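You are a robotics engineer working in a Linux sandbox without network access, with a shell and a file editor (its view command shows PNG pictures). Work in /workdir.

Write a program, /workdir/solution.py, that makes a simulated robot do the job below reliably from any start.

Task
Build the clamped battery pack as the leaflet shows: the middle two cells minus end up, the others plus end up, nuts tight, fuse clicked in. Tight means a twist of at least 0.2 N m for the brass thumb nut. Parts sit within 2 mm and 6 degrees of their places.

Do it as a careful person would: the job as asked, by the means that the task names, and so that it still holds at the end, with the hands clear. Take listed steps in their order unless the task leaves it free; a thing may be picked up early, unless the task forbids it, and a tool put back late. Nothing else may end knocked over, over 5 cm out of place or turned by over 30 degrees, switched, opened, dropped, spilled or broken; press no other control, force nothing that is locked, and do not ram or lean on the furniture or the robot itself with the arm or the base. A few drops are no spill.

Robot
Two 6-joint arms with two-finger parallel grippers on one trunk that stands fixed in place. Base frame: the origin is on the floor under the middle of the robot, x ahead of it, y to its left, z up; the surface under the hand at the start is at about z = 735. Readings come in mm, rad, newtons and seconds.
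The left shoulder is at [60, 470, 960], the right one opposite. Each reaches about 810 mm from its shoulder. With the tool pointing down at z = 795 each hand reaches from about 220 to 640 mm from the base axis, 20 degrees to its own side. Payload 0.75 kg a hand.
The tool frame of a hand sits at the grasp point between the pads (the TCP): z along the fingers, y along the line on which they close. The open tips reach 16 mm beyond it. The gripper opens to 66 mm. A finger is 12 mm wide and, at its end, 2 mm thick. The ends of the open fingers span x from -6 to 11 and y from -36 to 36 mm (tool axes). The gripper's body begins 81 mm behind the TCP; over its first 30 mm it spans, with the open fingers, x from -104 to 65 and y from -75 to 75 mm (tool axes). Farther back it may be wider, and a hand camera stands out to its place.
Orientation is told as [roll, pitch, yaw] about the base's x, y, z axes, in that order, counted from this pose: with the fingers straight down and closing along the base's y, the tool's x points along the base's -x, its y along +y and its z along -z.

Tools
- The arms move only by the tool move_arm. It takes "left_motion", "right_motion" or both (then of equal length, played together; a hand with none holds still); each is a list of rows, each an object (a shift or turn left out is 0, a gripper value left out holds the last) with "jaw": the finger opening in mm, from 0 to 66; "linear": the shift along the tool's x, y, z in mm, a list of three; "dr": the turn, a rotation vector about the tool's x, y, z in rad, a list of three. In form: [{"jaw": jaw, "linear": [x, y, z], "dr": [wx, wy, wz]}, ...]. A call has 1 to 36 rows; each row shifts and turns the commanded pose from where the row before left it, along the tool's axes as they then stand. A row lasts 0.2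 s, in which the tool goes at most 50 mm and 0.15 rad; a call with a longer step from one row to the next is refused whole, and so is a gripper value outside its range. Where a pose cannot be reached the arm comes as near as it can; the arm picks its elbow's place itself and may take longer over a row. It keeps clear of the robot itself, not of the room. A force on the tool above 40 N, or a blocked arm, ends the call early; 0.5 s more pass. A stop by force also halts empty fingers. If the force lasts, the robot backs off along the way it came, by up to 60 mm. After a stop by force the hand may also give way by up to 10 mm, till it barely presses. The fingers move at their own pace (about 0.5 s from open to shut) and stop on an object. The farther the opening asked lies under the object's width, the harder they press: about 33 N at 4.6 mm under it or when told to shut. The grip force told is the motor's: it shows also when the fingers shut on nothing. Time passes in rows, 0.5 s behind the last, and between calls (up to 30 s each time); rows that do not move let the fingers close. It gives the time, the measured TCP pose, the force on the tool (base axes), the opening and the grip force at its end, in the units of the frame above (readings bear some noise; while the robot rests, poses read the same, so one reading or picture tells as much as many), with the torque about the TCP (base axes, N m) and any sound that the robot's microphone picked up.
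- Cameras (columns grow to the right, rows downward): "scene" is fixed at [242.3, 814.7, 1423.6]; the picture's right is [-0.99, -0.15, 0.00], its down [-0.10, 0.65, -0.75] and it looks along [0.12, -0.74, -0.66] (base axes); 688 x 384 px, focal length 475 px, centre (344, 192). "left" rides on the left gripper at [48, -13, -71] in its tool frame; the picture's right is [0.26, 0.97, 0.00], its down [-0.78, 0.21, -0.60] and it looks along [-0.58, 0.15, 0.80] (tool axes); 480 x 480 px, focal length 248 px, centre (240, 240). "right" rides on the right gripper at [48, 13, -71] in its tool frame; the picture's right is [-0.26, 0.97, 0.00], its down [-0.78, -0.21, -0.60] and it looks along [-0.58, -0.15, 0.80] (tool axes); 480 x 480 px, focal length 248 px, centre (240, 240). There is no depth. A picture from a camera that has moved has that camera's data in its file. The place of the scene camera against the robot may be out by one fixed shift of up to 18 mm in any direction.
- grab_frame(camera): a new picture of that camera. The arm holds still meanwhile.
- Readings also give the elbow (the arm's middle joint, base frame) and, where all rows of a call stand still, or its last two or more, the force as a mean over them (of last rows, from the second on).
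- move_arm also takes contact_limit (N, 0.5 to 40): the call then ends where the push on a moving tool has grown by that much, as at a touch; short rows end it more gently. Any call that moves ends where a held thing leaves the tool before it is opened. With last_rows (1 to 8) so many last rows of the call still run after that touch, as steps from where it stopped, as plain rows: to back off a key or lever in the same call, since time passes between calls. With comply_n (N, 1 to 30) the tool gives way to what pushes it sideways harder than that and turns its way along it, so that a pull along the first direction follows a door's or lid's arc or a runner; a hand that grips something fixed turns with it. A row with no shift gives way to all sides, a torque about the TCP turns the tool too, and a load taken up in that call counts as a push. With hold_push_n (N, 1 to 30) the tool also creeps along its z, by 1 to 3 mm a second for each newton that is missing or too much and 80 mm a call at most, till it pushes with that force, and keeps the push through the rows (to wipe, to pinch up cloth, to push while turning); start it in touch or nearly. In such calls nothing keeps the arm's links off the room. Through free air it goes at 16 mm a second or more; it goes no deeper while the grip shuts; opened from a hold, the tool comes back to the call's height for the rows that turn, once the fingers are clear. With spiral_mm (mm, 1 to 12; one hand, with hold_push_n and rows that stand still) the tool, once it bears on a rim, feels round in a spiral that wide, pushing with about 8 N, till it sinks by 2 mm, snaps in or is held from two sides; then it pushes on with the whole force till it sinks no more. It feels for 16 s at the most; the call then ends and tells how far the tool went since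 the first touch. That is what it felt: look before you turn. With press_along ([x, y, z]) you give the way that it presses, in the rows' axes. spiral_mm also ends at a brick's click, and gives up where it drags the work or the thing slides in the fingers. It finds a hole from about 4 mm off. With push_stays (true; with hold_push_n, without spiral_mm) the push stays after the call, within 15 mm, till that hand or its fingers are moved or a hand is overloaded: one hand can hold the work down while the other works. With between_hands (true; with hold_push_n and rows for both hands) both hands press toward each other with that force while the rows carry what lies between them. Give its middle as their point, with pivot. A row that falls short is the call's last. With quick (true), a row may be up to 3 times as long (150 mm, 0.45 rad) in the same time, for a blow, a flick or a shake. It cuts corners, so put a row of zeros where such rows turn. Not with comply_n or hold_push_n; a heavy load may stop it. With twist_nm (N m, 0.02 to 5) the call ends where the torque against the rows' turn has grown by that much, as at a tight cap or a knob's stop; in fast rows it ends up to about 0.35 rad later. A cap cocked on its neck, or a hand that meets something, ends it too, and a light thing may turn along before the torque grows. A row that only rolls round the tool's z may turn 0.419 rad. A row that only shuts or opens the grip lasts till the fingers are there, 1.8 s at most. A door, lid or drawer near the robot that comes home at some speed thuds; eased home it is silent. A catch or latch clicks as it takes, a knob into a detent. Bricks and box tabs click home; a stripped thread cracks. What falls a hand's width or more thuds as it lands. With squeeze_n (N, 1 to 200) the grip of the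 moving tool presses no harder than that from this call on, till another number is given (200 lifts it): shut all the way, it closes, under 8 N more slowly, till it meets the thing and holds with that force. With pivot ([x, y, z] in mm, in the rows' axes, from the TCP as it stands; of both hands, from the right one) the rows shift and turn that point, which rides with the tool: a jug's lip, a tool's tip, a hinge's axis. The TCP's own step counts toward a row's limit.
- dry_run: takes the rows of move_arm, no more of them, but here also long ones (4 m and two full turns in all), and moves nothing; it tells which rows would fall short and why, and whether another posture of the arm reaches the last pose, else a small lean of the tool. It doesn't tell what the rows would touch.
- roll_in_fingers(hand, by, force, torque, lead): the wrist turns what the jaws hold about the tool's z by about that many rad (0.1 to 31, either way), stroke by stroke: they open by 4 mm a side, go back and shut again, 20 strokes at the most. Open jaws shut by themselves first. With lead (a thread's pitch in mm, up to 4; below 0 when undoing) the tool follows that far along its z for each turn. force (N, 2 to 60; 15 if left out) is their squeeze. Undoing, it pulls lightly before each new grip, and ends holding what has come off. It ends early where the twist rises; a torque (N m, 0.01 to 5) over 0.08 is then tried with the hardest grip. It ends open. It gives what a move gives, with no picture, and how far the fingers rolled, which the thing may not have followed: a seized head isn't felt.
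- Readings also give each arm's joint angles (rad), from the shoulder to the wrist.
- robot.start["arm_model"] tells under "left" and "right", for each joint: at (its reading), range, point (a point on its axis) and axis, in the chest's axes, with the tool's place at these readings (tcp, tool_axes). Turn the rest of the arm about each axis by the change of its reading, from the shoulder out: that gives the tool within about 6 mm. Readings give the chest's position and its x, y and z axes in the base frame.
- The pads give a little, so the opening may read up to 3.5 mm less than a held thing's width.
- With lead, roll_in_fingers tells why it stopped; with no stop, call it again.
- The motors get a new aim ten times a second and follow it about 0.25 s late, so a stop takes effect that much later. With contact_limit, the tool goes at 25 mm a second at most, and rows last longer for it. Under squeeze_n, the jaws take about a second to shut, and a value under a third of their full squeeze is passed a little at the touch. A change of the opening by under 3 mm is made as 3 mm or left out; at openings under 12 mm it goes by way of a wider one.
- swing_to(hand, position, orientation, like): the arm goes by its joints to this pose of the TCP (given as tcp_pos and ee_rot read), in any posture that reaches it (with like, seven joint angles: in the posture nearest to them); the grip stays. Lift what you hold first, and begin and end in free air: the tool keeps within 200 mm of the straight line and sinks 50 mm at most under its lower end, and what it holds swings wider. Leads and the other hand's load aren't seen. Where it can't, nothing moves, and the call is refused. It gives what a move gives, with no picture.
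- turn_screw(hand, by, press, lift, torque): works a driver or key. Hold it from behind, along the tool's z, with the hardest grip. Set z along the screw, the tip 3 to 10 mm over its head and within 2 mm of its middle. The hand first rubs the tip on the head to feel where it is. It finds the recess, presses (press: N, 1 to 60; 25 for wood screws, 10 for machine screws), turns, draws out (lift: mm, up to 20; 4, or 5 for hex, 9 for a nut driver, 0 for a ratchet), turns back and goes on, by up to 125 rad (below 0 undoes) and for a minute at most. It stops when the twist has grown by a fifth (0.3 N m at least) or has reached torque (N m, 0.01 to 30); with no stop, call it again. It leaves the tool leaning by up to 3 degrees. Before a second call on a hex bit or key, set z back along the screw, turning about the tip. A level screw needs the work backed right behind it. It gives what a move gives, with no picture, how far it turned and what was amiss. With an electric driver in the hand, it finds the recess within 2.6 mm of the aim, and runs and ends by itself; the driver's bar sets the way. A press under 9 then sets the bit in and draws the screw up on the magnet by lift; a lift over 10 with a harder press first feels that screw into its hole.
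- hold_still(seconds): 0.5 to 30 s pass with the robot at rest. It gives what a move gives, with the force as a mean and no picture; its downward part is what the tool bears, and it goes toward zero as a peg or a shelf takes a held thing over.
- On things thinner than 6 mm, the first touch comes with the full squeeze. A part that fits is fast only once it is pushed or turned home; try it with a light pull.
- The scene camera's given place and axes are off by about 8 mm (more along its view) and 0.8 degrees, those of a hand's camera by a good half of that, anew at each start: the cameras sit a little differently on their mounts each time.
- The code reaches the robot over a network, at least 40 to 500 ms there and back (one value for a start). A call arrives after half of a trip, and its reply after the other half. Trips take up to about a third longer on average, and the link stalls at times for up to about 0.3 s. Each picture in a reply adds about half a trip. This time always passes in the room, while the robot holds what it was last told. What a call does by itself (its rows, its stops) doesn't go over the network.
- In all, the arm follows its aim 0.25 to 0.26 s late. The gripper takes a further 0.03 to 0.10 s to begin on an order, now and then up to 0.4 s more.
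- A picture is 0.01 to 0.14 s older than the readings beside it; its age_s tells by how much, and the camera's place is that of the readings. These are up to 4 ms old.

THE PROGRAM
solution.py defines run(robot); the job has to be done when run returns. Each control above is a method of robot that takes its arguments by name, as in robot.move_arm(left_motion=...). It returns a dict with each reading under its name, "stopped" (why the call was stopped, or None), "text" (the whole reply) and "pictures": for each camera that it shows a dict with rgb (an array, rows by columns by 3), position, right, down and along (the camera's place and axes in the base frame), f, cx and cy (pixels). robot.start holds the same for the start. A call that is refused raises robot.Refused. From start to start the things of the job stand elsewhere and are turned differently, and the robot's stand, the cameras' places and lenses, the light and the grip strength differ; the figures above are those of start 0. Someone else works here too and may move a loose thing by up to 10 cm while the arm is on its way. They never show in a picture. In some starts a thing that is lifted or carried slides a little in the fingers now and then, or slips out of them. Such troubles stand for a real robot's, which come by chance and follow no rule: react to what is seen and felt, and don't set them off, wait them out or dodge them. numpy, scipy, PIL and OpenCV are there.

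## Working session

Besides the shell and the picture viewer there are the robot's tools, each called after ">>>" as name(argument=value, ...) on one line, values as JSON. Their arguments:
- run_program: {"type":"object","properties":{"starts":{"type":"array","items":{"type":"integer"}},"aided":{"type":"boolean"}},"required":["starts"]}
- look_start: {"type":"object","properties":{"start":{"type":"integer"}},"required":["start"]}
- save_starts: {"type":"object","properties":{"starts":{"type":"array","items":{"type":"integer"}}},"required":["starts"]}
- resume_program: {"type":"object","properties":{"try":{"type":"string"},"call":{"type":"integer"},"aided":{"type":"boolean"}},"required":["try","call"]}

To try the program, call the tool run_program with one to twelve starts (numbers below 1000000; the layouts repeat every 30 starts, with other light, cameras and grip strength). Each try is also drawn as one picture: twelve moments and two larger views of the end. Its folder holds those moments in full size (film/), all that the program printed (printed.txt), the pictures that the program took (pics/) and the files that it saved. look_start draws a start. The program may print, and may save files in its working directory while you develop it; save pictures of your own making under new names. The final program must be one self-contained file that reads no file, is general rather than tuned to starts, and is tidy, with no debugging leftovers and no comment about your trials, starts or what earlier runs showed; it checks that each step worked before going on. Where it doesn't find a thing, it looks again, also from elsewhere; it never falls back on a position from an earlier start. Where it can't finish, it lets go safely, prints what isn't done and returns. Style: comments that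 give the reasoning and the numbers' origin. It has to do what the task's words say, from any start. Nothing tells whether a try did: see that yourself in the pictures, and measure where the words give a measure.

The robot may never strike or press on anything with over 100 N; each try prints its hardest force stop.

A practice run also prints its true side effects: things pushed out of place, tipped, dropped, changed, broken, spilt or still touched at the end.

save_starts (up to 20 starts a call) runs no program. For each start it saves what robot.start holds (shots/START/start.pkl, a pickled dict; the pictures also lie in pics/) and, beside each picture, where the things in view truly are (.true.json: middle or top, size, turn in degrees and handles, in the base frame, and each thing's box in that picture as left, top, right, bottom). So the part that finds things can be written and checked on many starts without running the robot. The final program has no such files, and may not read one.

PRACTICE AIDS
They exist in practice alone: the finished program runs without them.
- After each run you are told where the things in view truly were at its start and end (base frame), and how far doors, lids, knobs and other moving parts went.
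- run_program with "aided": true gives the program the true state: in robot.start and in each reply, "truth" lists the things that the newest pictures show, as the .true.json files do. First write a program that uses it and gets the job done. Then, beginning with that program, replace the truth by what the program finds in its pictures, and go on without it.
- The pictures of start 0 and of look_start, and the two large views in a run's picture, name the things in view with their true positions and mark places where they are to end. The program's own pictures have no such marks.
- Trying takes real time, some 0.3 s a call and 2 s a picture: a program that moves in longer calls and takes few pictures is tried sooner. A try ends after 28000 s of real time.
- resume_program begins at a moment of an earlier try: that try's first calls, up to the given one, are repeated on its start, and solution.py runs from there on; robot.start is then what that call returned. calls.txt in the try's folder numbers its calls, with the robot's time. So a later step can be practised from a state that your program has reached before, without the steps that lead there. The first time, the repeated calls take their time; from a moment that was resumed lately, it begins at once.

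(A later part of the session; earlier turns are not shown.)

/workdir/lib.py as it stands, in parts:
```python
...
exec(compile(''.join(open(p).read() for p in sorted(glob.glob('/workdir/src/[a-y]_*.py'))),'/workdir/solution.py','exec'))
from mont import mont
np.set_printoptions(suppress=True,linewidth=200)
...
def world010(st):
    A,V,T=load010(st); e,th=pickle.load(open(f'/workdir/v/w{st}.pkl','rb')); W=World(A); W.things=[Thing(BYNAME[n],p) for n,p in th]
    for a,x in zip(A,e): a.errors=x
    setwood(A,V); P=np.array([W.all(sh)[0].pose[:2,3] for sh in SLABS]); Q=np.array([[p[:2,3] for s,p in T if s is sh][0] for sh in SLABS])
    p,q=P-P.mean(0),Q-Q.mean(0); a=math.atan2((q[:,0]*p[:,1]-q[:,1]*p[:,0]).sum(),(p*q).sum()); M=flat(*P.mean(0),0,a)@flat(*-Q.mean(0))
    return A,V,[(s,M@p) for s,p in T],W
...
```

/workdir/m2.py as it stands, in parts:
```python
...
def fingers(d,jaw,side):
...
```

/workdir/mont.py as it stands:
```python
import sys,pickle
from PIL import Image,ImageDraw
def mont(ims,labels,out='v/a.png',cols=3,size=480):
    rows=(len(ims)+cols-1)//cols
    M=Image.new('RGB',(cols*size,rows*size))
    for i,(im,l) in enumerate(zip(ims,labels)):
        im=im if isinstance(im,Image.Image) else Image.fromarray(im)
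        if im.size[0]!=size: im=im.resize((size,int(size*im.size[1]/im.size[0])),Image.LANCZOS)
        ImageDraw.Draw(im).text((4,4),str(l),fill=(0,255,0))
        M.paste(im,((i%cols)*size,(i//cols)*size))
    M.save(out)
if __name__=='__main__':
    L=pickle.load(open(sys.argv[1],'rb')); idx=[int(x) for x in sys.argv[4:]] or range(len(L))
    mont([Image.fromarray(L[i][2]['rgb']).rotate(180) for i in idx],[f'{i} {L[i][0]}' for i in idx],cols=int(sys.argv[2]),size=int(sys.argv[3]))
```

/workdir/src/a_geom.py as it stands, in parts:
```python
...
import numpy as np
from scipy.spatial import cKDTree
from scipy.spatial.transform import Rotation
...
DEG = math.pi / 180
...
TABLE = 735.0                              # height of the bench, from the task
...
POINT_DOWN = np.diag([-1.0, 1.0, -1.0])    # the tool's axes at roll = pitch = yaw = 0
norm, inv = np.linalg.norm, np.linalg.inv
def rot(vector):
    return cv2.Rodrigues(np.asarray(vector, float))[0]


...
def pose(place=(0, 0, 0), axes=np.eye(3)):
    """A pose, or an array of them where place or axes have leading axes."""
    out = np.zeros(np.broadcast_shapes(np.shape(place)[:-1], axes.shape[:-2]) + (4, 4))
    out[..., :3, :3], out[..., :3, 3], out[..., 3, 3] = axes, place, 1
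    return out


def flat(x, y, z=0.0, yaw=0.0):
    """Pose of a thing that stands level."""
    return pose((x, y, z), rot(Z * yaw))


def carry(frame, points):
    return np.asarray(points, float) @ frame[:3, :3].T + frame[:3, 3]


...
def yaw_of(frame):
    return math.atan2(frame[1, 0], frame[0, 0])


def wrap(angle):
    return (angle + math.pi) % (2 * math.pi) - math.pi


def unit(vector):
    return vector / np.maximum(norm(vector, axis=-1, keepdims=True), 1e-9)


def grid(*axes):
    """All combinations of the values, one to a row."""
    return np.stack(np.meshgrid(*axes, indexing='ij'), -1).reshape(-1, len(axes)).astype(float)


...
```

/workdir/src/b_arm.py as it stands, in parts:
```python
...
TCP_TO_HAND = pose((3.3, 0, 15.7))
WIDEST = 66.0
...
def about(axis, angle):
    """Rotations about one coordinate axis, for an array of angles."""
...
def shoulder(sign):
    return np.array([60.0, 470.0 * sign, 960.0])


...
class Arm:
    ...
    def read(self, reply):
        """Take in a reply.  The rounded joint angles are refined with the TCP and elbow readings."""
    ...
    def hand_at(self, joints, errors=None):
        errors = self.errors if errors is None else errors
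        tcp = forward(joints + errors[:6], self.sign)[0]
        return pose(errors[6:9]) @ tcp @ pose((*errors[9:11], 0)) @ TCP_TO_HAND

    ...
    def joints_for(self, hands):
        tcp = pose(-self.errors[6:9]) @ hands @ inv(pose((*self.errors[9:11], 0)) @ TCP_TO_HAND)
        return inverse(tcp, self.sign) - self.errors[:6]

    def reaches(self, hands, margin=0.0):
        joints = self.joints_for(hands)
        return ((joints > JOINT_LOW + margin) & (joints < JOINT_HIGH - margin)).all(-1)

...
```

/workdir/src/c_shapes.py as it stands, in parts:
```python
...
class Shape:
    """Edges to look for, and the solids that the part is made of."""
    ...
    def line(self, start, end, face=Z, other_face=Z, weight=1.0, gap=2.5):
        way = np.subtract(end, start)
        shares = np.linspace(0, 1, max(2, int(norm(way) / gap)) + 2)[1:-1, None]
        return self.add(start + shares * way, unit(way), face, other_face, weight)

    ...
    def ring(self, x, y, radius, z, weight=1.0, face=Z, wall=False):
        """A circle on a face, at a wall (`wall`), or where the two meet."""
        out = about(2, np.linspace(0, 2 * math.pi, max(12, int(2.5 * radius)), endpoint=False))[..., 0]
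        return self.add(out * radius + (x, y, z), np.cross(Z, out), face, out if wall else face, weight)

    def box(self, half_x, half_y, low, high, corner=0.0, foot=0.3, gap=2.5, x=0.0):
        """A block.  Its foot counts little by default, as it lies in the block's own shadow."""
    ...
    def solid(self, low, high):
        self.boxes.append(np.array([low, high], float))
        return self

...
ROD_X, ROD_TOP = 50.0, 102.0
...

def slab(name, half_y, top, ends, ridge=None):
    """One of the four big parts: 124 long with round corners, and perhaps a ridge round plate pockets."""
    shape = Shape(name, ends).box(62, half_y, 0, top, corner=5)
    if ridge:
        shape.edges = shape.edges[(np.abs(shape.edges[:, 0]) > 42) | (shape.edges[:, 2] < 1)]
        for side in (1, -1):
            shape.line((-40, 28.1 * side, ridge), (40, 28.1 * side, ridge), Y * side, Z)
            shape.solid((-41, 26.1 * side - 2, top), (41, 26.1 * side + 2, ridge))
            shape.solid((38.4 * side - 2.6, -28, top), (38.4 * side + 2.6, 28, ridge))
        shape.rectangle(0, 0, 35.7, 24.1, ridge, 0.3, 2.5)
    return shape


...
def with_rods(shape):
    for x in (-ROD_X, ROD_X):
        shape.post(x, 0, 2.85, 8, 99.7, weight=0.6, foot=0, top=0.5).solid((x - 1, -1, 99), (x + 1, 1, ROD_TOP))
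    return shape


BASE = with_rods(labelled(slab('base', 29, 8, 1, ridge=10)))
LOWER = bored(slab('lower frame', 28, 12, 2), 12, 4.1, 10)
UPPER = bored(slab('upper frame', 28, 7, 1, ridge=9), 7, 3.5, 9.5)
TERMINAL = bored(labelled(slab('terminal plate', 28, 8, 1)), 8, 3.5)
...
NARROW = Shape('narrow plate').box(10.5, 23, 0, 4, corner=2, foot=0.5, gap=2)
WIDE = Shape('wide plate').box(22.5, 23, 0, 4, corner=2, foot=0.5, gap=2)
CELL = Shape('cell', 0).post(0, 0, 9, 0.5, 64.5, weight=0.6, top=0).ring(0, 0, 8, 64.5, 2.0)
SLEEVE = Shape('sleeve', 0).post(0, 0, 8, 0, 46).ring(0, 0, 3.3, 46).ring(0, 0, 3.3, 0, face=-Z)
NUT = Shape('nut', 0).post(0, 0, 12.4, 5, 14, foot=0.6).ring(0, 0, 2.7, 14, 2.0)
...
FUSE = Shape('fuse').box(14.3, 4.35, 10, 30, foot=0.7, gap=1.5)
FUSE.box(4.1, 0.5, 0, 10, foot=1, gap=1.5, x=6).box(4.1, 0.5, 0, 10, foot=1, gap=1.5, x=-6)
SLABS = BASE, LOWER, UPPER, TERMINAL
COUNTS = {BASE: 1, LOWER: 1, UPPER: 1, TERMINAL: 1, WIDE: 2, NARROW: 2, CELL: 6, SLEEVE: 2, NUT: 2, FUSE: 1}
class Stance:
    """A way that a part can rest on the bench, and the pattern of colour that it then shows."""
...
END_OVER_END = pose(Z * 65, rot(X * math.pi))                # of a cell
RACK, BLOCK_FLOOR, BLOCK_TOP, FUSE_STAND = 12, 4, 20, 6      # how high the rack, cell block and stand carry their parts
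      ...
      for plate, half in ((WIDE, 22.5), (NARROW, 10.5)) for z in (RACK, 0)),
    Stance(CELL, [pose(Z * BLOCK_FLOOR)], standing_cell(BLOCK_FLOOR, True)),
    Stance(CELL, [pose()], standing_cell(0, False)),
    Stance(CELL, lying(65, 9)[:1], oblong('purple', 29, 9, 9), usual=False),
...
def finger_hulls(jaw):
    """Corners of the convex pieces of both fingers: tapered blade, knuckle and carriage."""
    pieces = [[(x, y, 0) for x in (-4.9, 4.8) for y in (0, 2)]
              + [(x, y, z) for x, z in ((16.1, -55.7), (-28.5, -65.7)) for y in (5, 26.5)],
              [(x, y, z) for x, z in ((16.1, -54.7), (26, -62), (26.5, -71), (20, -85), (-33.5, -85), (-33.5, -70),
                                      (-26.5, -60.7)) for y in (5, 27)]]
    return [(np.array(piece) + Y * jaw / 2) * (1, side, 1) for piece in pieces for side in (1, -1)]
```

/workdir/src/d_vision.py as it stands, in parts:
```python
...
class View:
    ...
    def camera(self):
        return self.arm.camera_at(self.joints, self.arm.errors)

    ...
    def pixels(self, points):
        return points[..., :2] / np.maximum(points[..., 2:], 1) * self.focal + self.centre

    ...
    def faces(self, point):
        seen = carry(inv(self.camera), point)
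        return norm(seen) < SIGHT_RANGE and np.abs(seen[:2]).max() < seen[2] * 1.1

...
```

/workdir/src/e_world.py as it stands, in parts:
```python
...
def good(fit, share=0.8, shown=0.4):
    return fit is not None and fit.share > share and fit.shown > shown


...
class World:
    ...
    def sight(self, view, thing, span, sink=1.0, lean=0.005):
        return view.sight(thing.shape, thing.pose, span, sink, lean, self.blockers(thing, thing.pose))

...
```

```bash
cd /workdir && python3 - <<'E'
p='/workdir/src/c_shapes.py'; s=open(p).read()
s=s.replace("top=0).ring(0, 0, 8, 64.5, 2.0)\n","top=0)\nCELL.ring(0, 0, 8.1, 64.5, 2.0).ring(0, 0, 7.5, 0.5, 2.0, -Z)                        # the bright caps; z points to plus\n")
s=s.replace("Stance(CELL, [pose(Z * BLOCK_FLOOR)],","Stance(CELL, [pose(Z * BLOCK_FLOOR), pose(Z * BLOCK_FLOOR) @ END_OVER_END],")
s=s.replace("Stance(CELL, [pose()],","Stance(CELL, [pose(), END_OVER_END],")
s=s.replace('''SLABS = BASE,''','''RODS = with_rods(Shape('rods'))
SLABS = BASE,''')
open(p,'w').write(s)
E
cat > src/f_plan.py <<'E'


# ---------------------------------------------------------------------------
# Planning: which hand takes a thing, how, and by what way.
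# Costs have no unit.  For scale, leaning the hand by 20 degrees costs 1.
# ---------------------------------------------------------------------------
LEANS = np.array([0, 10, -10, 18, -18, 26, -26, 34, -34, 41, -41, 47, -47]) * DEG
PICK_PLAY, PLACE_PLAY = 10.0, 5.0      # how much wider than a thing the fingers are opened
HOVER = 45.0                           # from this far back a thing is looked at before it is taken
RELAY_COST = 7.0                       # of setting a thing down to take it anew
# The rest of the hand in its own frame, as measured in pictures of it: rail, camera, stalk, housing and wrist.
HAND_BOXES = np.array([[(-31.3, -77, -116), (11.7, 77, -84.7)], [(40, -25, -108), (62, -3, -86)],
                       [(10, -20, -105), (50, 8, -97)], [(-110, -21, -149), (-68, 21, -103)],
                       [(-70, -35, -260), (35, 35, -116)]])
BLADE, KNUCKLE = (np.unique(ConvexHull(corners).equations.round(6), axis=0) for corners in finger_hulls(0)[::2])
HAND_CORNERS = np.vstack([grid(*box.T) for box in HAND_BOXES])


class Grips:
    """The ways to hold a shape.  `hands[i, k]` is the hand's pose in its frame; k runs over its symmetries."""

    def __init__(self, shape, *pinches):
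        rows = [row for pinch in pinches for row in pinch]
        turns = {1: 1, 2: 2, 0: 16}[shape.ends]
        symmetries = pose(axes=about(2, np.arange(turns) * 2 * math.pi / turns))
        if shape is SLEEVE:
            symmetries = np.vstack([symmetries, symmetries @ pose(Z * 46, rot(X * math.pi))])
        hands, self.widths, self.costs, self.leans = map(np.array, zip(*rows))
        self.hands = symmetries @ hands[:, None]
        # A nut has to be held square to be screwed on, and a frame held by its holes cannot be built in.
        self.builds = (self.leans == 0) if shape is NUT else self.costs < 2


def pinch(point, width, yaws=(0,), floor=0.0, cost=0.0, frame=pose()):
    """Grips that close across y (turned by a yaw) at a point, at all leans about the line of closing.

    The tips reach 5 mm past the point, but their corners, 4.9 mm to each side, stay above `floor`.
    """
    for yaw, lean in grid(np.array(yaws) * DEG, LEANS):
        hand = pose(point, rot(Z * yaw) @ rot(Y * lean) @ POINT_DOWN) @ pose(Z * 5)
        hand[2, 3] = max(hand[2, 3], floor + 4.9 * abs(math.sin(lean)))
        yield frame @ hand, width, cost, lean


def across(width, floor, yaws=(0,), shifts=(0, -9, 9, -26, 26)):
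    """Pinches of a flat part's sides; off its middle, it is more apt to tip in the fingers."""
    return [pinch((x, 0, floor), width, yaws, floor, abs(x) / 20) for x in shifts]


GRIPS = {shape: Grips(shape, *pinches) for shape, pinches in {
    BASE: [pinch((x, 0, 86), 5.8, range(0, 360, 30)) for x in (-ROD_X, ROD_X)],
    NARROW: across(46, 1.1, shifts=[0]),
    WIDE: across(46, 1.1, shifts=[0, -8, 8]),
    LOWER: across(56, 3.5) + [pinch((0, 0, 10), 7.6, cost=2)],
    UPPER: across(56, 2.2, (0, 180)) + [pinch((0, 0, 6), 7.8, (0, 180), 2.2, cost=2)],
    TERMINAL: across(56, 2.2, (0, 180)) + [pinch((0, 0, 14), 14, (0, 180), 10.5, 0.3),
                                           pinch((0, 0, 14), 34, (90, 270), 10.5, 0.6)],
    CELL: [pinch((0, 0, 58), 18), pinch((0, 0, 58), 18, frame=END_OVER_END)],
    SLEEVE: [pinch((0, 0, 37), 16)],
    # The wrist rolls about the TCP, so that and not the middle of the fingertips goes over the nut's axis.
    NUT: [pinch((-TCP_TO_HAND[0, 3], 0, 9), 24.8, floor=5)],
    FUSE: [pinch((0, 0, 24), 8.7, floor=15), pinch((0, 0, 23), 28.6, [90], 15, 0.3)],
}.items()}


def opening(width, play=PICK_PLAY):
    return min(WIDEST, width + play)


def room(arm, hand, jaw, points, blades=True):
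    """How far the points are from the hand, at least.  Its bulky parts are taken 3 mm larger."""
    points = carry(inv(hand), points) * (1, arm.sign, 1)      # the right hand mirrors the left
    points = points[(points[:, 2] < 30) & (np.abs(points[:, :2] + (25, 0)) < 115).all(1)]
    gaps = [np.maximum(low - points, points - high).max(1) - 3 for low, high in HAND_BOXES]
    points[:, 1] = np.abs(points[:, 1]) - jaw / 2
    gaps += [(points @ piece[:, :3].T + piece[:, 3]).max(1) for piece in (KNUCKLE, BLADE)[:1 + blades]]
    return np.min(gaps, initial=30.0)


def strain(arm, hands):
    """Cost of the arm's posture for hand poses; infinite where it cannot be had, or not held over the bench."""
    _, _, elbow, forearm, _, roll = np.moveaxis(arm.joints_for(hands), -1, 0)
    lean = np.arccos(np.clip(-hands[..., 2, 2], -1, 1))
    cost = (lean / (20 * DEG)) ** 2 / 2 + (np.maximum(0.75 - elbow, 0) / 0.3) ** 2 + forearm ** 2 / 2 + roll ** 2 / 20
    lowest = (hands[..., 2, :3] @ HAND_CORNERS[1::2].T).min(-1) + hands[..., 2, 3]
    return np.where(arm.reaches(hands, 0.02) & (lowest > TABLE + 8) & (lean < 55 * DEG), cost, np.inf)


def ease(arm, shape, at, rise=0.0):
    """Cost of every grip of a thing at a pose (or at many), where it must also be able to `rise`."""
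    hands = at[..., None, None, :, :] @ GRIPS[shape].hands
    cost = strain(arm, hands)
    return np.where(arm.reaches(pose(Z * rise) @ hands), cost, np.inf) if rise else cost


def carrying_cost(arms, shape, start, end, rise=None):
    """By reach alone, the least cost of taking a thing between poses.  With a `rise`, it is built in at the end."""
    grips = GRIPS[shape]
    cost = grips.costs if rise is None else np.where(grips.builds, grips.costs, np.inf)
    return np.min([(ease(arm, shape, start).min(-1) + ease(arm, shape, end, rise).min(-1) + cost).min(-1)
                   for arm in arms], 0)


class Move:
    """A plan: the arm, its hand's pose in the thing's frame, and where the thing then comes to stand."""

    def __init__(self, cost, arm, grip, width, end):
        self.cost, self.arm, self.grip, self.width, self.end = cost, arm, grip, width, end


def plan_move(world, thing, end, rise=None):
    """The best way to take a thing to a pose in one go, or None."""
    grips, solids = GRIPS[thing.shape], world.solids(thing)

    def best_turn(arm, row, at, costs, play):
        jaw, best = opening(grips.widths[row], play), (np.inf, None)
        near, rough = (points[norm(points[:, :2] - at[:2, 3], axis=1) < 260] for points in (solids, world.relief))
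        for turn in np.argsort(costs):
            if costs[turn] >= best[0]:
                break
            grip = grips.hands[row, turn]
            gap = min(room(arm, at @ grip, jaw, near[near[:, 2] > (at @ grip)[2, 3] - 1]),
                      room(arm, grip, jaw, thing.shape.skin, blades=False) + 4)
            # A light part may be brushed by a fingertip.  The relief is a guess, so it forbids nothing.
            doubt = room(arm, at @ grip, jaw, rough)
            cost = costs[turn] + 6 * math.exp(-gap / 3) + 4 * math.exp(-doubt / 12) if gap > -2 else np.inf
            best = min(best, (cost, grip), key=lambda pair: pair[0])
        return best

    options = []
    for arm in world.arms:
        picks, places = ease(arm, thing.shape, thing.pose), ease(arm, thing.shape, end, rise)
        options += [(picks[row].min() + places[row].min() + cost, arm, row, picks[row], places[row])
                    for row, cost in enumerate(grips.costs) if rise is None or grips.builds[row]]
    best = Move(np.inf, *[None] * 4)
    for least, arm, row, picks, places in sorted(options, key=lambda option: option[0]):
        if least < best.cost:
            first, grip = best_turn(arm, row, thing.pose, picks, PICK_PLAY)
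            second, last_grip = best_turn(arm, row, end, places, PLACE_PLAY)
            if first + second + grips.costs[row] < best.cost:
                best = Move(first + second + grips.costs[row], arm, grip, grips.widths[row], end @ last_grip @ inv(grip))
    return best if best.arm else None


def plan_relay(world, thing, end, rise):
    """The best way to a free spot from which the thing can be built in, or None."""
    spots = world.spots(thing, 16)
    if thing.shape is CELL and end[2, 2] < 0:
        spots = spots @ END_OVER_END
    spots = spots[::len(spots) // 1200 + 1]
    onward = carrying_cost(world.arms, thing.shape, spots, end, rise)
    costs = (carrying_cost(world.arms, thing.shape, thing.pose, spots) + onward
             + norm(spots[:, :2, 3] - thing.pose[:2, 3], axis=1) / 400)
    moves = []
    for k in np.argsort(costs)[:10]:
        move = plan_move(world, thing, spots[k]) if costs[k] < np.inf else None
        if move:
            move.cost += onward[k] + RELAY_COST
            moves.append(move)
    return min(moves, key=lambda move: move.cost, default=None)


def drawn_in(arm, hand, least=0.0):
    """The hand pose moved toward its shoulder by so much, and further till it can be reached."""
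    inward = np.append(unit((shoulder(arm.sign) - hand[:3, 3])[:2]), 0)
    hands = pose(np.arange(least, 250, 5)[:, None] * inward) @ hand
    return hands[arm.reaches(hands).argmax()]


def sweep(joints):
    """Rows of joint angles through these waypoints, easing in and out of each."""
    rows = []
    for a, b in zip(joints, joints[1:]):
        # At the fastest, 0.13 rad a row, and 0.075 rad (about 40 mm) for the three joints that carry the hand.
        count = int(np.max(np.abs(b - a) / np.repeat([0.075, 0.13], 3)) * math.pi / 2) + 2
        if np.abs(b - a).max() > 1e-3:
            rows += list(a + (b - a) * (1 - np.cos(np.linspace(0, math.pi, count + 1)[1:, None])) / 2)
    return np.array(rows or joints[-1:])


def route(world, arm, goal):
    """Rows of joint angles to a hand pose: up, across with room to spare, and down."""
    points = np.vstack([world.solids(arm.held)[::2], world.relief])
    load = carry(arm.held.grip, np.vstack(arm.held.shape.hulls)) if arm.held else np.zeros((1, 3))
    low, high = load.min(0), load.max(0)
    best = np.inf, None
    for rise, pull in grid(np.arange(0, 200, 20), [0, 50, 110]):
        cost = rise / 40 + pull / 50
        if cost >= best[0]:
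            continue
        level = min(arm.hand[2, 3], goal[2, 3]) + rise
        first, last = (pose(Z * max(0, level - end[2, 3])) @ end for end in (arm.hand, goal))
        ways = arm.joints_for(np.array([drawn_in(arm, first), drawn_in(arm, first, pull),
                                        drawn_in(arm, last, pull), drawn_in(arm, last)]))
        for hand in arm.hand_at(sweep(ways)[::2]):
            near = points[norm(points[:, :2] - hand[:2, 3], axis=1) < 240]
            seen = carry(inv(hand), near)
            gap = min(room(arm, hand, max(arm.jaw, 20), near), carry(hand, load)[:, 2].min() - TABLE - BLOCK_TOP,
                      np.maximum(low - seen, seen - high).max(1).min(initial=30))
            cost += max(0, 24 - gap) ** 2 / 40      # in motion the hand strays by 10 mm and more
        if cost < best[0]:
            best = cost, ways
    return sweep([arm.joints, *best[1], arm.joints_for(goal)])
E
sed -i 's/from scipy.spatial import cKDTree/from scipy.spatial import ConvexHull/' src/a_geom.py
sed -i 's/^from mont import mont/from mont import mont\nfrom scipy.spatial import cKDTree/' lib.py
python3 - <<'E'
import sys; sys.path.insert(0,'/workdir')
from lib import *
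for sh,g in GRIPS.items(): print(sh.name,g.hands.shape,g.builds.sum(),len(sh.skin))
print(BLADE.shape,KNUCKLE.shape); print(HAND_CORNERS[1::2][:4])
E
```

```text
base (312, 1, 4, 4) 312 2181
narrow plate (13, 2, 4, 4) 13 249
wide plate (39, 2, 4, 4) 39 417
lower frame (78, 2, 4, 4) 65 1470
upper frame (156, 1, 4, 4) 130 1724
terminal plate (182, 1, 4, 4) 182 1520
cell (26, 16, 4, 4) 26 437
sleeve (13, 32, 4, 4) 13 289
nut (13, 16, 4, 4) 1 175
fuse (26, 2, 4, 4) 26 306
(8, 4) (9, 4)
[[-31.3 -77.  -84.7]
 [-31.3  77.  -84.7]
 [ 11.7 -77.  -84.7]
 [ 11.7  77.  -84.7]]
```

```bash
cd /workdir && cat > m26.py <<'E'
from lib import *
ims=[];lab=[]
for st in (0,2,5,9):
    A,V,T,W=world010(st)
    for sh in (UPPER,BASE):
        th=W.all(sh)[0]; F=[(norm(v.camera[:3,3]-th.middle),i,W.sight(v,th,3)) for i,v in enumerate(V) if v.faces(th.middle)]
        d,i,f=min([x for x in F if good(x[2],.8,.85)],key=lambda x:x[0]); v=V[i]
        z=9; s=5
        P=np.array([[-66,33,z],[66,33,z],[66,-33,z],[-66,-33,z]]); H=cv2.getPerspectiveTransform(v.pixels(carry(f.place,P)).astype('f4'),np.array([[0,0],[132,0],[132,66],[0,66]],'f4')*s)
        ims.append(cv2.warpPerspective(v.rgb,H,(132*s,66*s),flags=cv2.INTER_CUBIC))
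        print(st,sh.name,round(d),[round(yaw_of(p)/DEG) for s_,p in T if s_ is sh],round(yaw_of(th.pose)/DEG))
from PIL import Image
Image.fromarray(np.vstack([np.hstack(ims[i:i+2]) for i in range(0,len(ims),2)])).save('v/a.png')
E
export OMP_NUM_THREADS=1 OPENBLAS_NUM_THREADS=1; python3 m26.py
```

```text
0 upper frame 376 [-78] -77
0 base 259 [-81] -81
2 upper frame 345 [-91] 90
2 base 241 [-122] -122
5 upper frame 286 [-72] -72
5 base 245 [103] 103
9 upper frame 301 [-98] 82Traceback (most recent call last):
  File "/workdir/m26.py", line 7, in <module>
    d,i,f=min([x for x in F if good(x[2],.8,.85)],key=lambda x:x[0]); v=V[i]
          ~~~^^^^^^^^^^^^^^^^^^^^^^^^^^^^^^^^^^^^^^^^^^^^^^^^^^^^^^^
ValueError: min() iterable argument is empty
```

View /workdir/v/a.png

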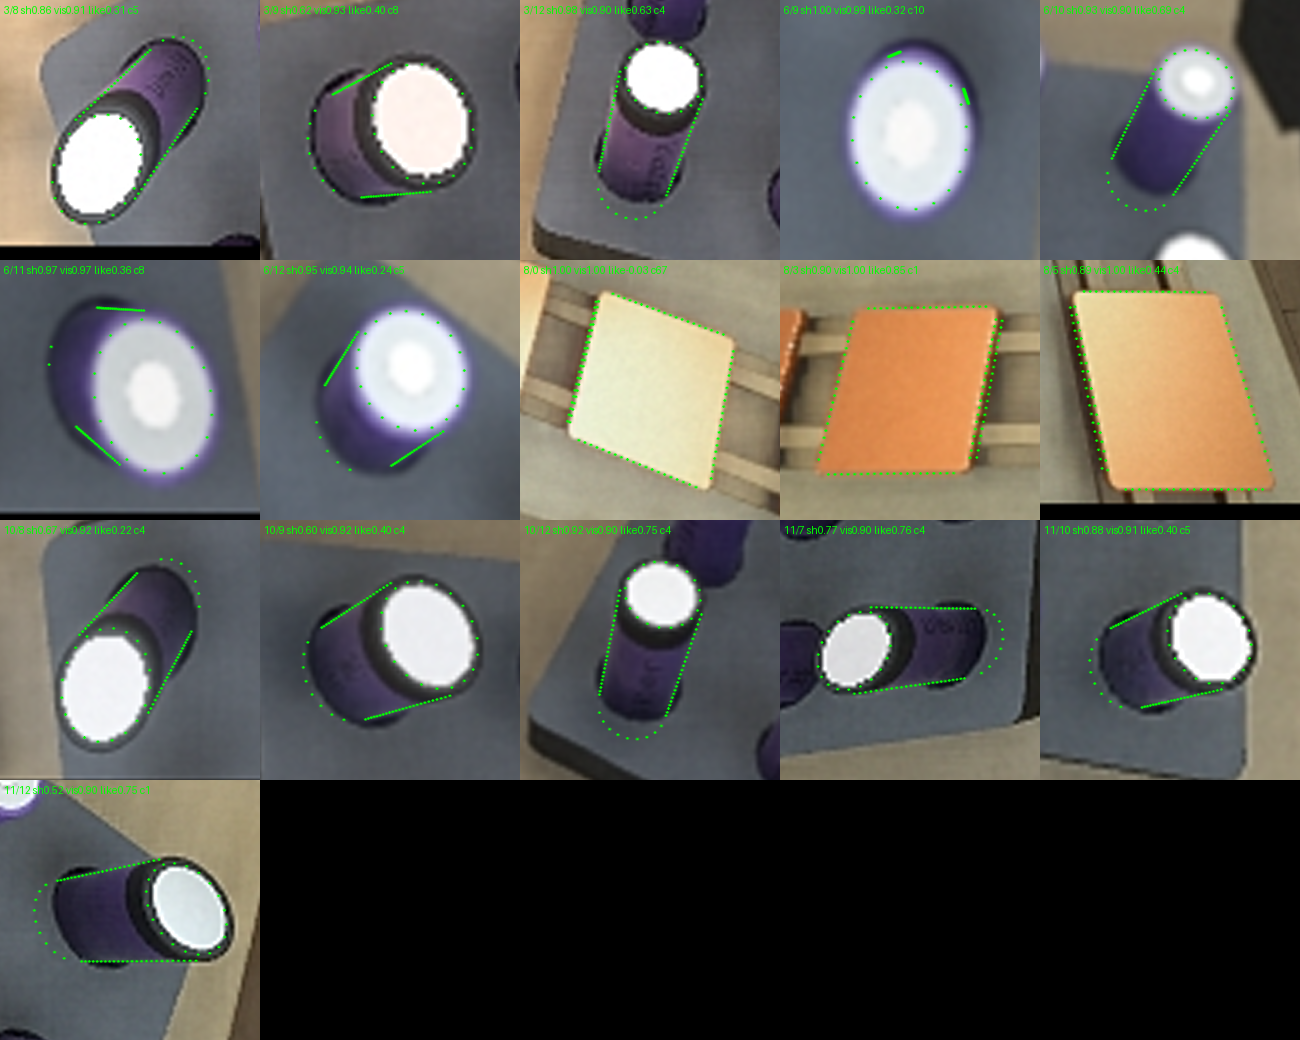

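```bash
cd /workdir && python3 - <<'E'
import pickle
L=pickle.load(open('runs/006_start0/log.pkl','rb')); print([(i,l[0]) for i,l in enumerate(L)])
E
sed -i 's/good(x\[2\],.8,.85)/good(x[2],.8,.6)/' m26.py; export OMP_NUM_THREADS=1 OPENBLAS_NUM_THREADS=1; python3 m26.py
```

```text
[(0, 'upper'), (1, 'upper'), (2, 'upper'), (3, 'upper'), (4, 'upper'), (5, 'upper'), (6, 'lower'), (7, 'lower'), (8, 'lower'), (9, 'lower'), (10, 'lower'), (11, 'lower'), (12, 'plates'), (13, 'plates'), (14, 'plates'), (15, 'plates'), (16, 'base'), (17, 'base'), (18, 'base'), (19, 'base'), (20, 'base'), (21, 'base'), (22, 'base'), (23, 'base'), (24, 'base'), (25, 'base'), (26, 'base'), (27, 'term'), (28, 'term'), (29, 'term'), (30, 'term'), (31, 'term'), (32, 'term'), (33, 'leaf'), (34, 'leaf'), (35, 'leaf'), (36, 'fuse'), (37, 'fuse'), (38, 'fuse'), (39, 'fuse'), (40, 'holder'), (41, 'nut'), (42, 'nut'), (43, 'nut'), (44, 'sleeve'), (45, 'sleeve'), (46, 'cells'), (47, 'cells'), (48, 'cells'), (49, 'cells'), (50, 'cells'), (51, 'cells'), (52, 'jaw'), (53, 'jaw'), (54, 'jaw'), (55, 'jaw'), (56, 'jaw'), (57, 'jaw')]
0 upper frame 319 [-78] -77
0 base 259 [-81] -81
2 upper frame 300 [-91] 90
2 base 241 [-122] -122
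5 upper frame 286 [-72] -72
5 base 245 [103] 103
9 upper frame 301 [-98] 82Traceback (most recent call last):
  File "/workdir/m26.py", line 7, in <module>
    d,i,f=min([x for x in F if good(x[2],.8,.6)],key=lambda x:x[0]); v=V[i]
          ~~~^^^^^^^^^^^^^^^^^^^^^^^^^^^^^^^^^^^^^^^^^^^^^^^^^^^^^^
ValueError: min() iterable argument is empty
```

View /workdir/v/a.png

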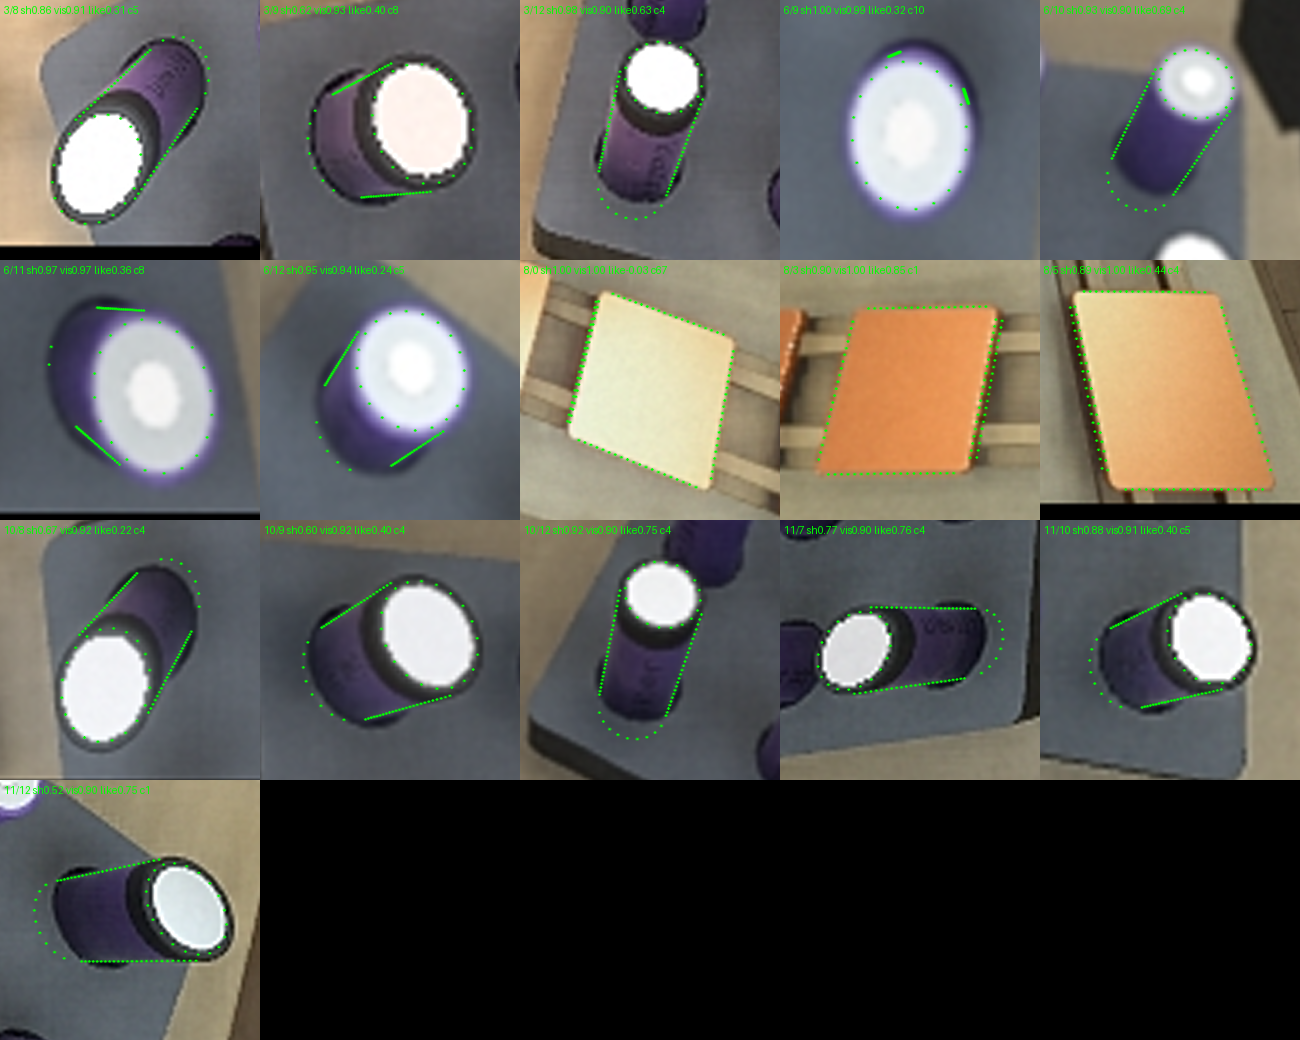

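```bash
cd /workdir && python3 mont.py runs/006_start0/log.pkl 3 520 0 2 4 17 21 25 && export OMP_NUM_THREADS=1 OPENBLAS_NUM_THREADS=1 && python3 - <<'E'
from lib import *
A,V,T,W=world010(9); th=W.all(BASE)[0]; print(th.pose.round(1),[p.round(1) for s,p in T if s is BASE])
for i,v in enumerate(V):
    if v.faces(th.middle):
        f=W.sight(v,th,3); print(i,f and (round(f.share,2),round(f.shown,2)))
E
```

```text
[[  0.1  -1.    0.  462.5]
 [  1.    0.1   0.  -27.1]
 [  0.    0.    1.  735. ]
 [  0.    0.    0.    1. ]] [array([[ -0.1,   1. ,   0. , 463.2],
       [ -1. ,  -0.1,   0. , -26.9],
       [  0. ,   0. ,   1. , 735. ],
       [  0. ,   0. ,   0. ,   1. ]])]
2 (np.float64(0.79), np.float64(0.32))
3 (np.float64(0.71), np.float64(0.68))
4 (np.float64(0.7), np.float64(0.77))
5 (np.float64(0.75), np.float64(0.96))
6 (np.float64(0.71), np.float64(0.99))
7 None
9 (np.float64(0.66), np.float64(0.66))
10 (np.float64(0.76), np.float64(0.94))
11 (np.float64(0.74), np.float64(0.82))
12 (np.float64(0.71), np.float64(0.68))
13 (np.float64(0.64), np.float64(0.72))
```

View /workdir/v/a.png

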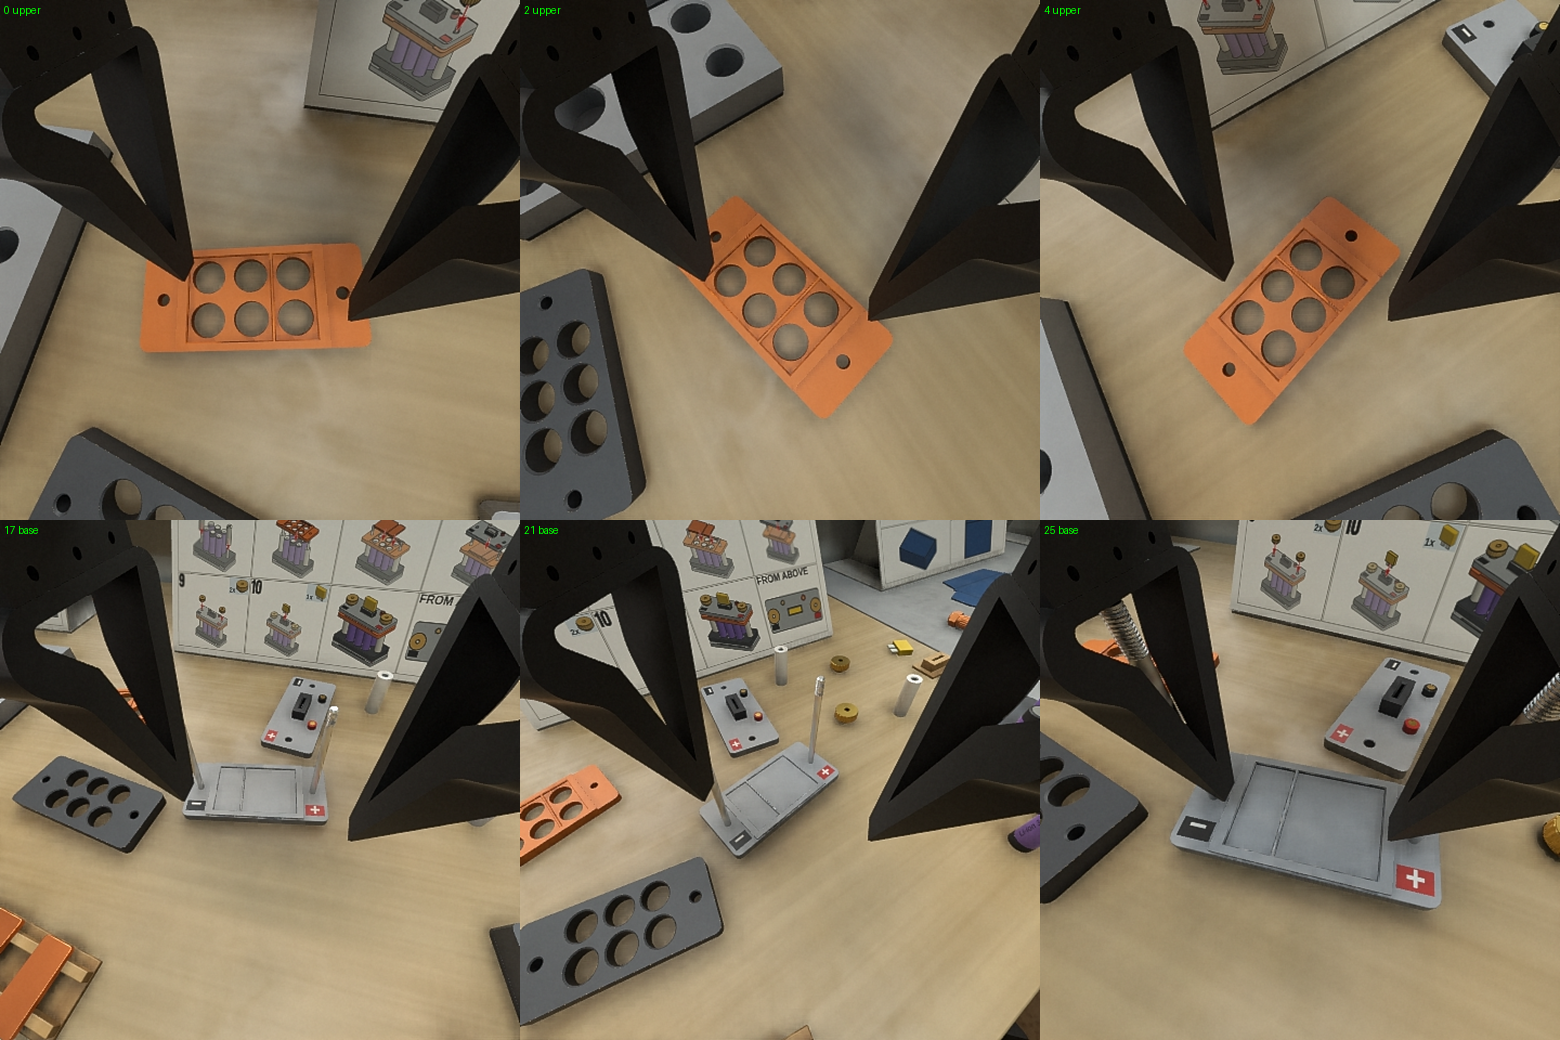

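```bash
cd /workdir && python3 - <<'E'
p='/workdir/src/c_shapes.py'; s=open(p).read()
s=s.replace('''def slab(name, half_y, top, ends, ridge=None):
    """One of the four big parts: 124 long with round corners, and perhaps a ridge round plate pockets."""''','''def slab(name, half_y, top, ends, divider=None):
    """One of the four big parts: 124 long with round corners, and perhaps two plate pockets in a 2 mm ridge."""''')
s=s.replace('''    if ridge:
''','''    if divider:
        ridge = top + 2
''')
s=s.replace('''            shape.solid((-41, 26.1''','''            shape.line((divider + 0.6 * side, -24, ridge), (divider + 0.6 * side, 24, ridge), weight=0.5)
            shape.solid((-41, 26.1''')
s=s.replace("slab('base', 29, 8, 1, ridge=10)","slab('base', 29, 8, 1, divider=-12)").replace("slab('upper frame', 28, 7, 1, ridge=9)","slab('upper frame', 28, 7, 1, divider=12)")
open(p,'w').write(s)
p='/workdir/src/f_plan.py'; s=open(p).read()
s=s.replace("[pinch((0, 0, 10), 7.6, cost=2)]","[pinch((12, 12, 10), 6, (90, 270), cost=2)]").replace("[pinch((0, 0, 6), 7.8, (0, 180), 2.2, cost=2)]","[pinch((-12, 12, 6), 7.7, (90, 270), 2.2, cost=2)]")
open(p,'w').write(s)
E
cat > m27.py <<'E'
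from lib import *
for st in range(12):
    A,V,T,W=world010(st); out=[]
    for sh,turn in ((UPPER,180),(BASE,180),(TERMINAL,180),(WIDE,90)):
      for th in W.all(sh):
        p=min((p for s,p in T if s is sh),key=lambda p:norm(p[:2,3]-th.pose[:2,3])); k=round(wrap(yaw_of(p)-yaw_of(th.pose))/(turn*DEG)); th.pose=th.pose@flat(0,0,0,k*turn*DEG); p0=th.pose; d=[]
        for v in V:
            if v.faces(th.middle):
                th.pose=p0; f=W.sight(v,th,3); th.pose=p0@flat(0,0,0,turn*DEG); g=W.sight(v,th,3); th.pose=p0
                if f and g and min(f.shown,g.shown)>.4: d.append(f.shown*np.array([f.share-g.share,g.scatter-f.scatter]))
        out.append('%s %d %.2f %.2f'%(sh.name[:2],len(d),*np.sum(d,0)))
    print(st,*out,sep=' | ')
E
export OMP_NUM_THREADS=1 OPENBLAS_NUM_THREADS=1; python3 m27.py
```

```text
0 | up 5 0.09 -0.03 | ba 6 1.33 -0.03 | te 6 1.26 0.01 | wi 5 0.36 0.46 | wi 2 0.03 0.31
1 | up 7 0.15 -0.03 | ba 6 1.30 -0.03 | te 5 0.90 0.02 | wi 5 0.04 0.58 | wi 5 0.38 0.57
2 | up 5 0.18 -0.01 | ba 9 1.57 0.12 | te 5 0.71 0.06 | wi 7 0.37 0.44 | wi 5 0.46 0.33
3 | up 5 0.16 -0.02 | ba 6 1.42 0.11 | te 9 1.61 0.03 | wi 5 0.16 0.36 | wi 4 0.25 0.25
4 | up 5 0.14 -0.02 | ba 10 1.81 -0.06 | te 9 1.61 0.02 | wi 6 0.04 0.65 | wi 6 0.23 0.51
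5 | up 7 0.19 -0.00 | ba 4 0.93 -0.01 | te 9 1.49 0.06 | wi 6 0.31 0.34 | wi 5 0.45 0.41
6 | up 5 0.15 -0.02 | ba 7 1.33 0.07 | te 6 0.97 -0.05 | wi 3 0.09 0.35 | wi 2 0.02 0.21
7 | up 3 0.06 -0.01 | ba 5 1.14 0.05 | te 4 0.75 0.01 | wi 2 0.24 0.06 | wi 1 0.17 0.12
8 | up 5 0.18 -0.01 | ba 6 1.32 0.06 | te 7 1.38 -0.07 | wi 5 0.06 0.35
9 | up 6 0.14 -0.03 | ba 9 1.72 -0.10 | te 8 1.48 -0.00 | wi 6 0.13 0.49 | wi 4 0.13 0.48
10 | up 7 0.14 -0.02 | ba 7 1.51 -0.04 | te 5 0.69 -0.02 | wi 7 0.11 0.45 | wi 6 0.17 0.39
11 | up 4 0.12 -0.01 | ba 9 1.81 0.10 | te 7 1.39 0.06 | wi 6 0.13 0.42 | wi 3 0.37 0.42
```

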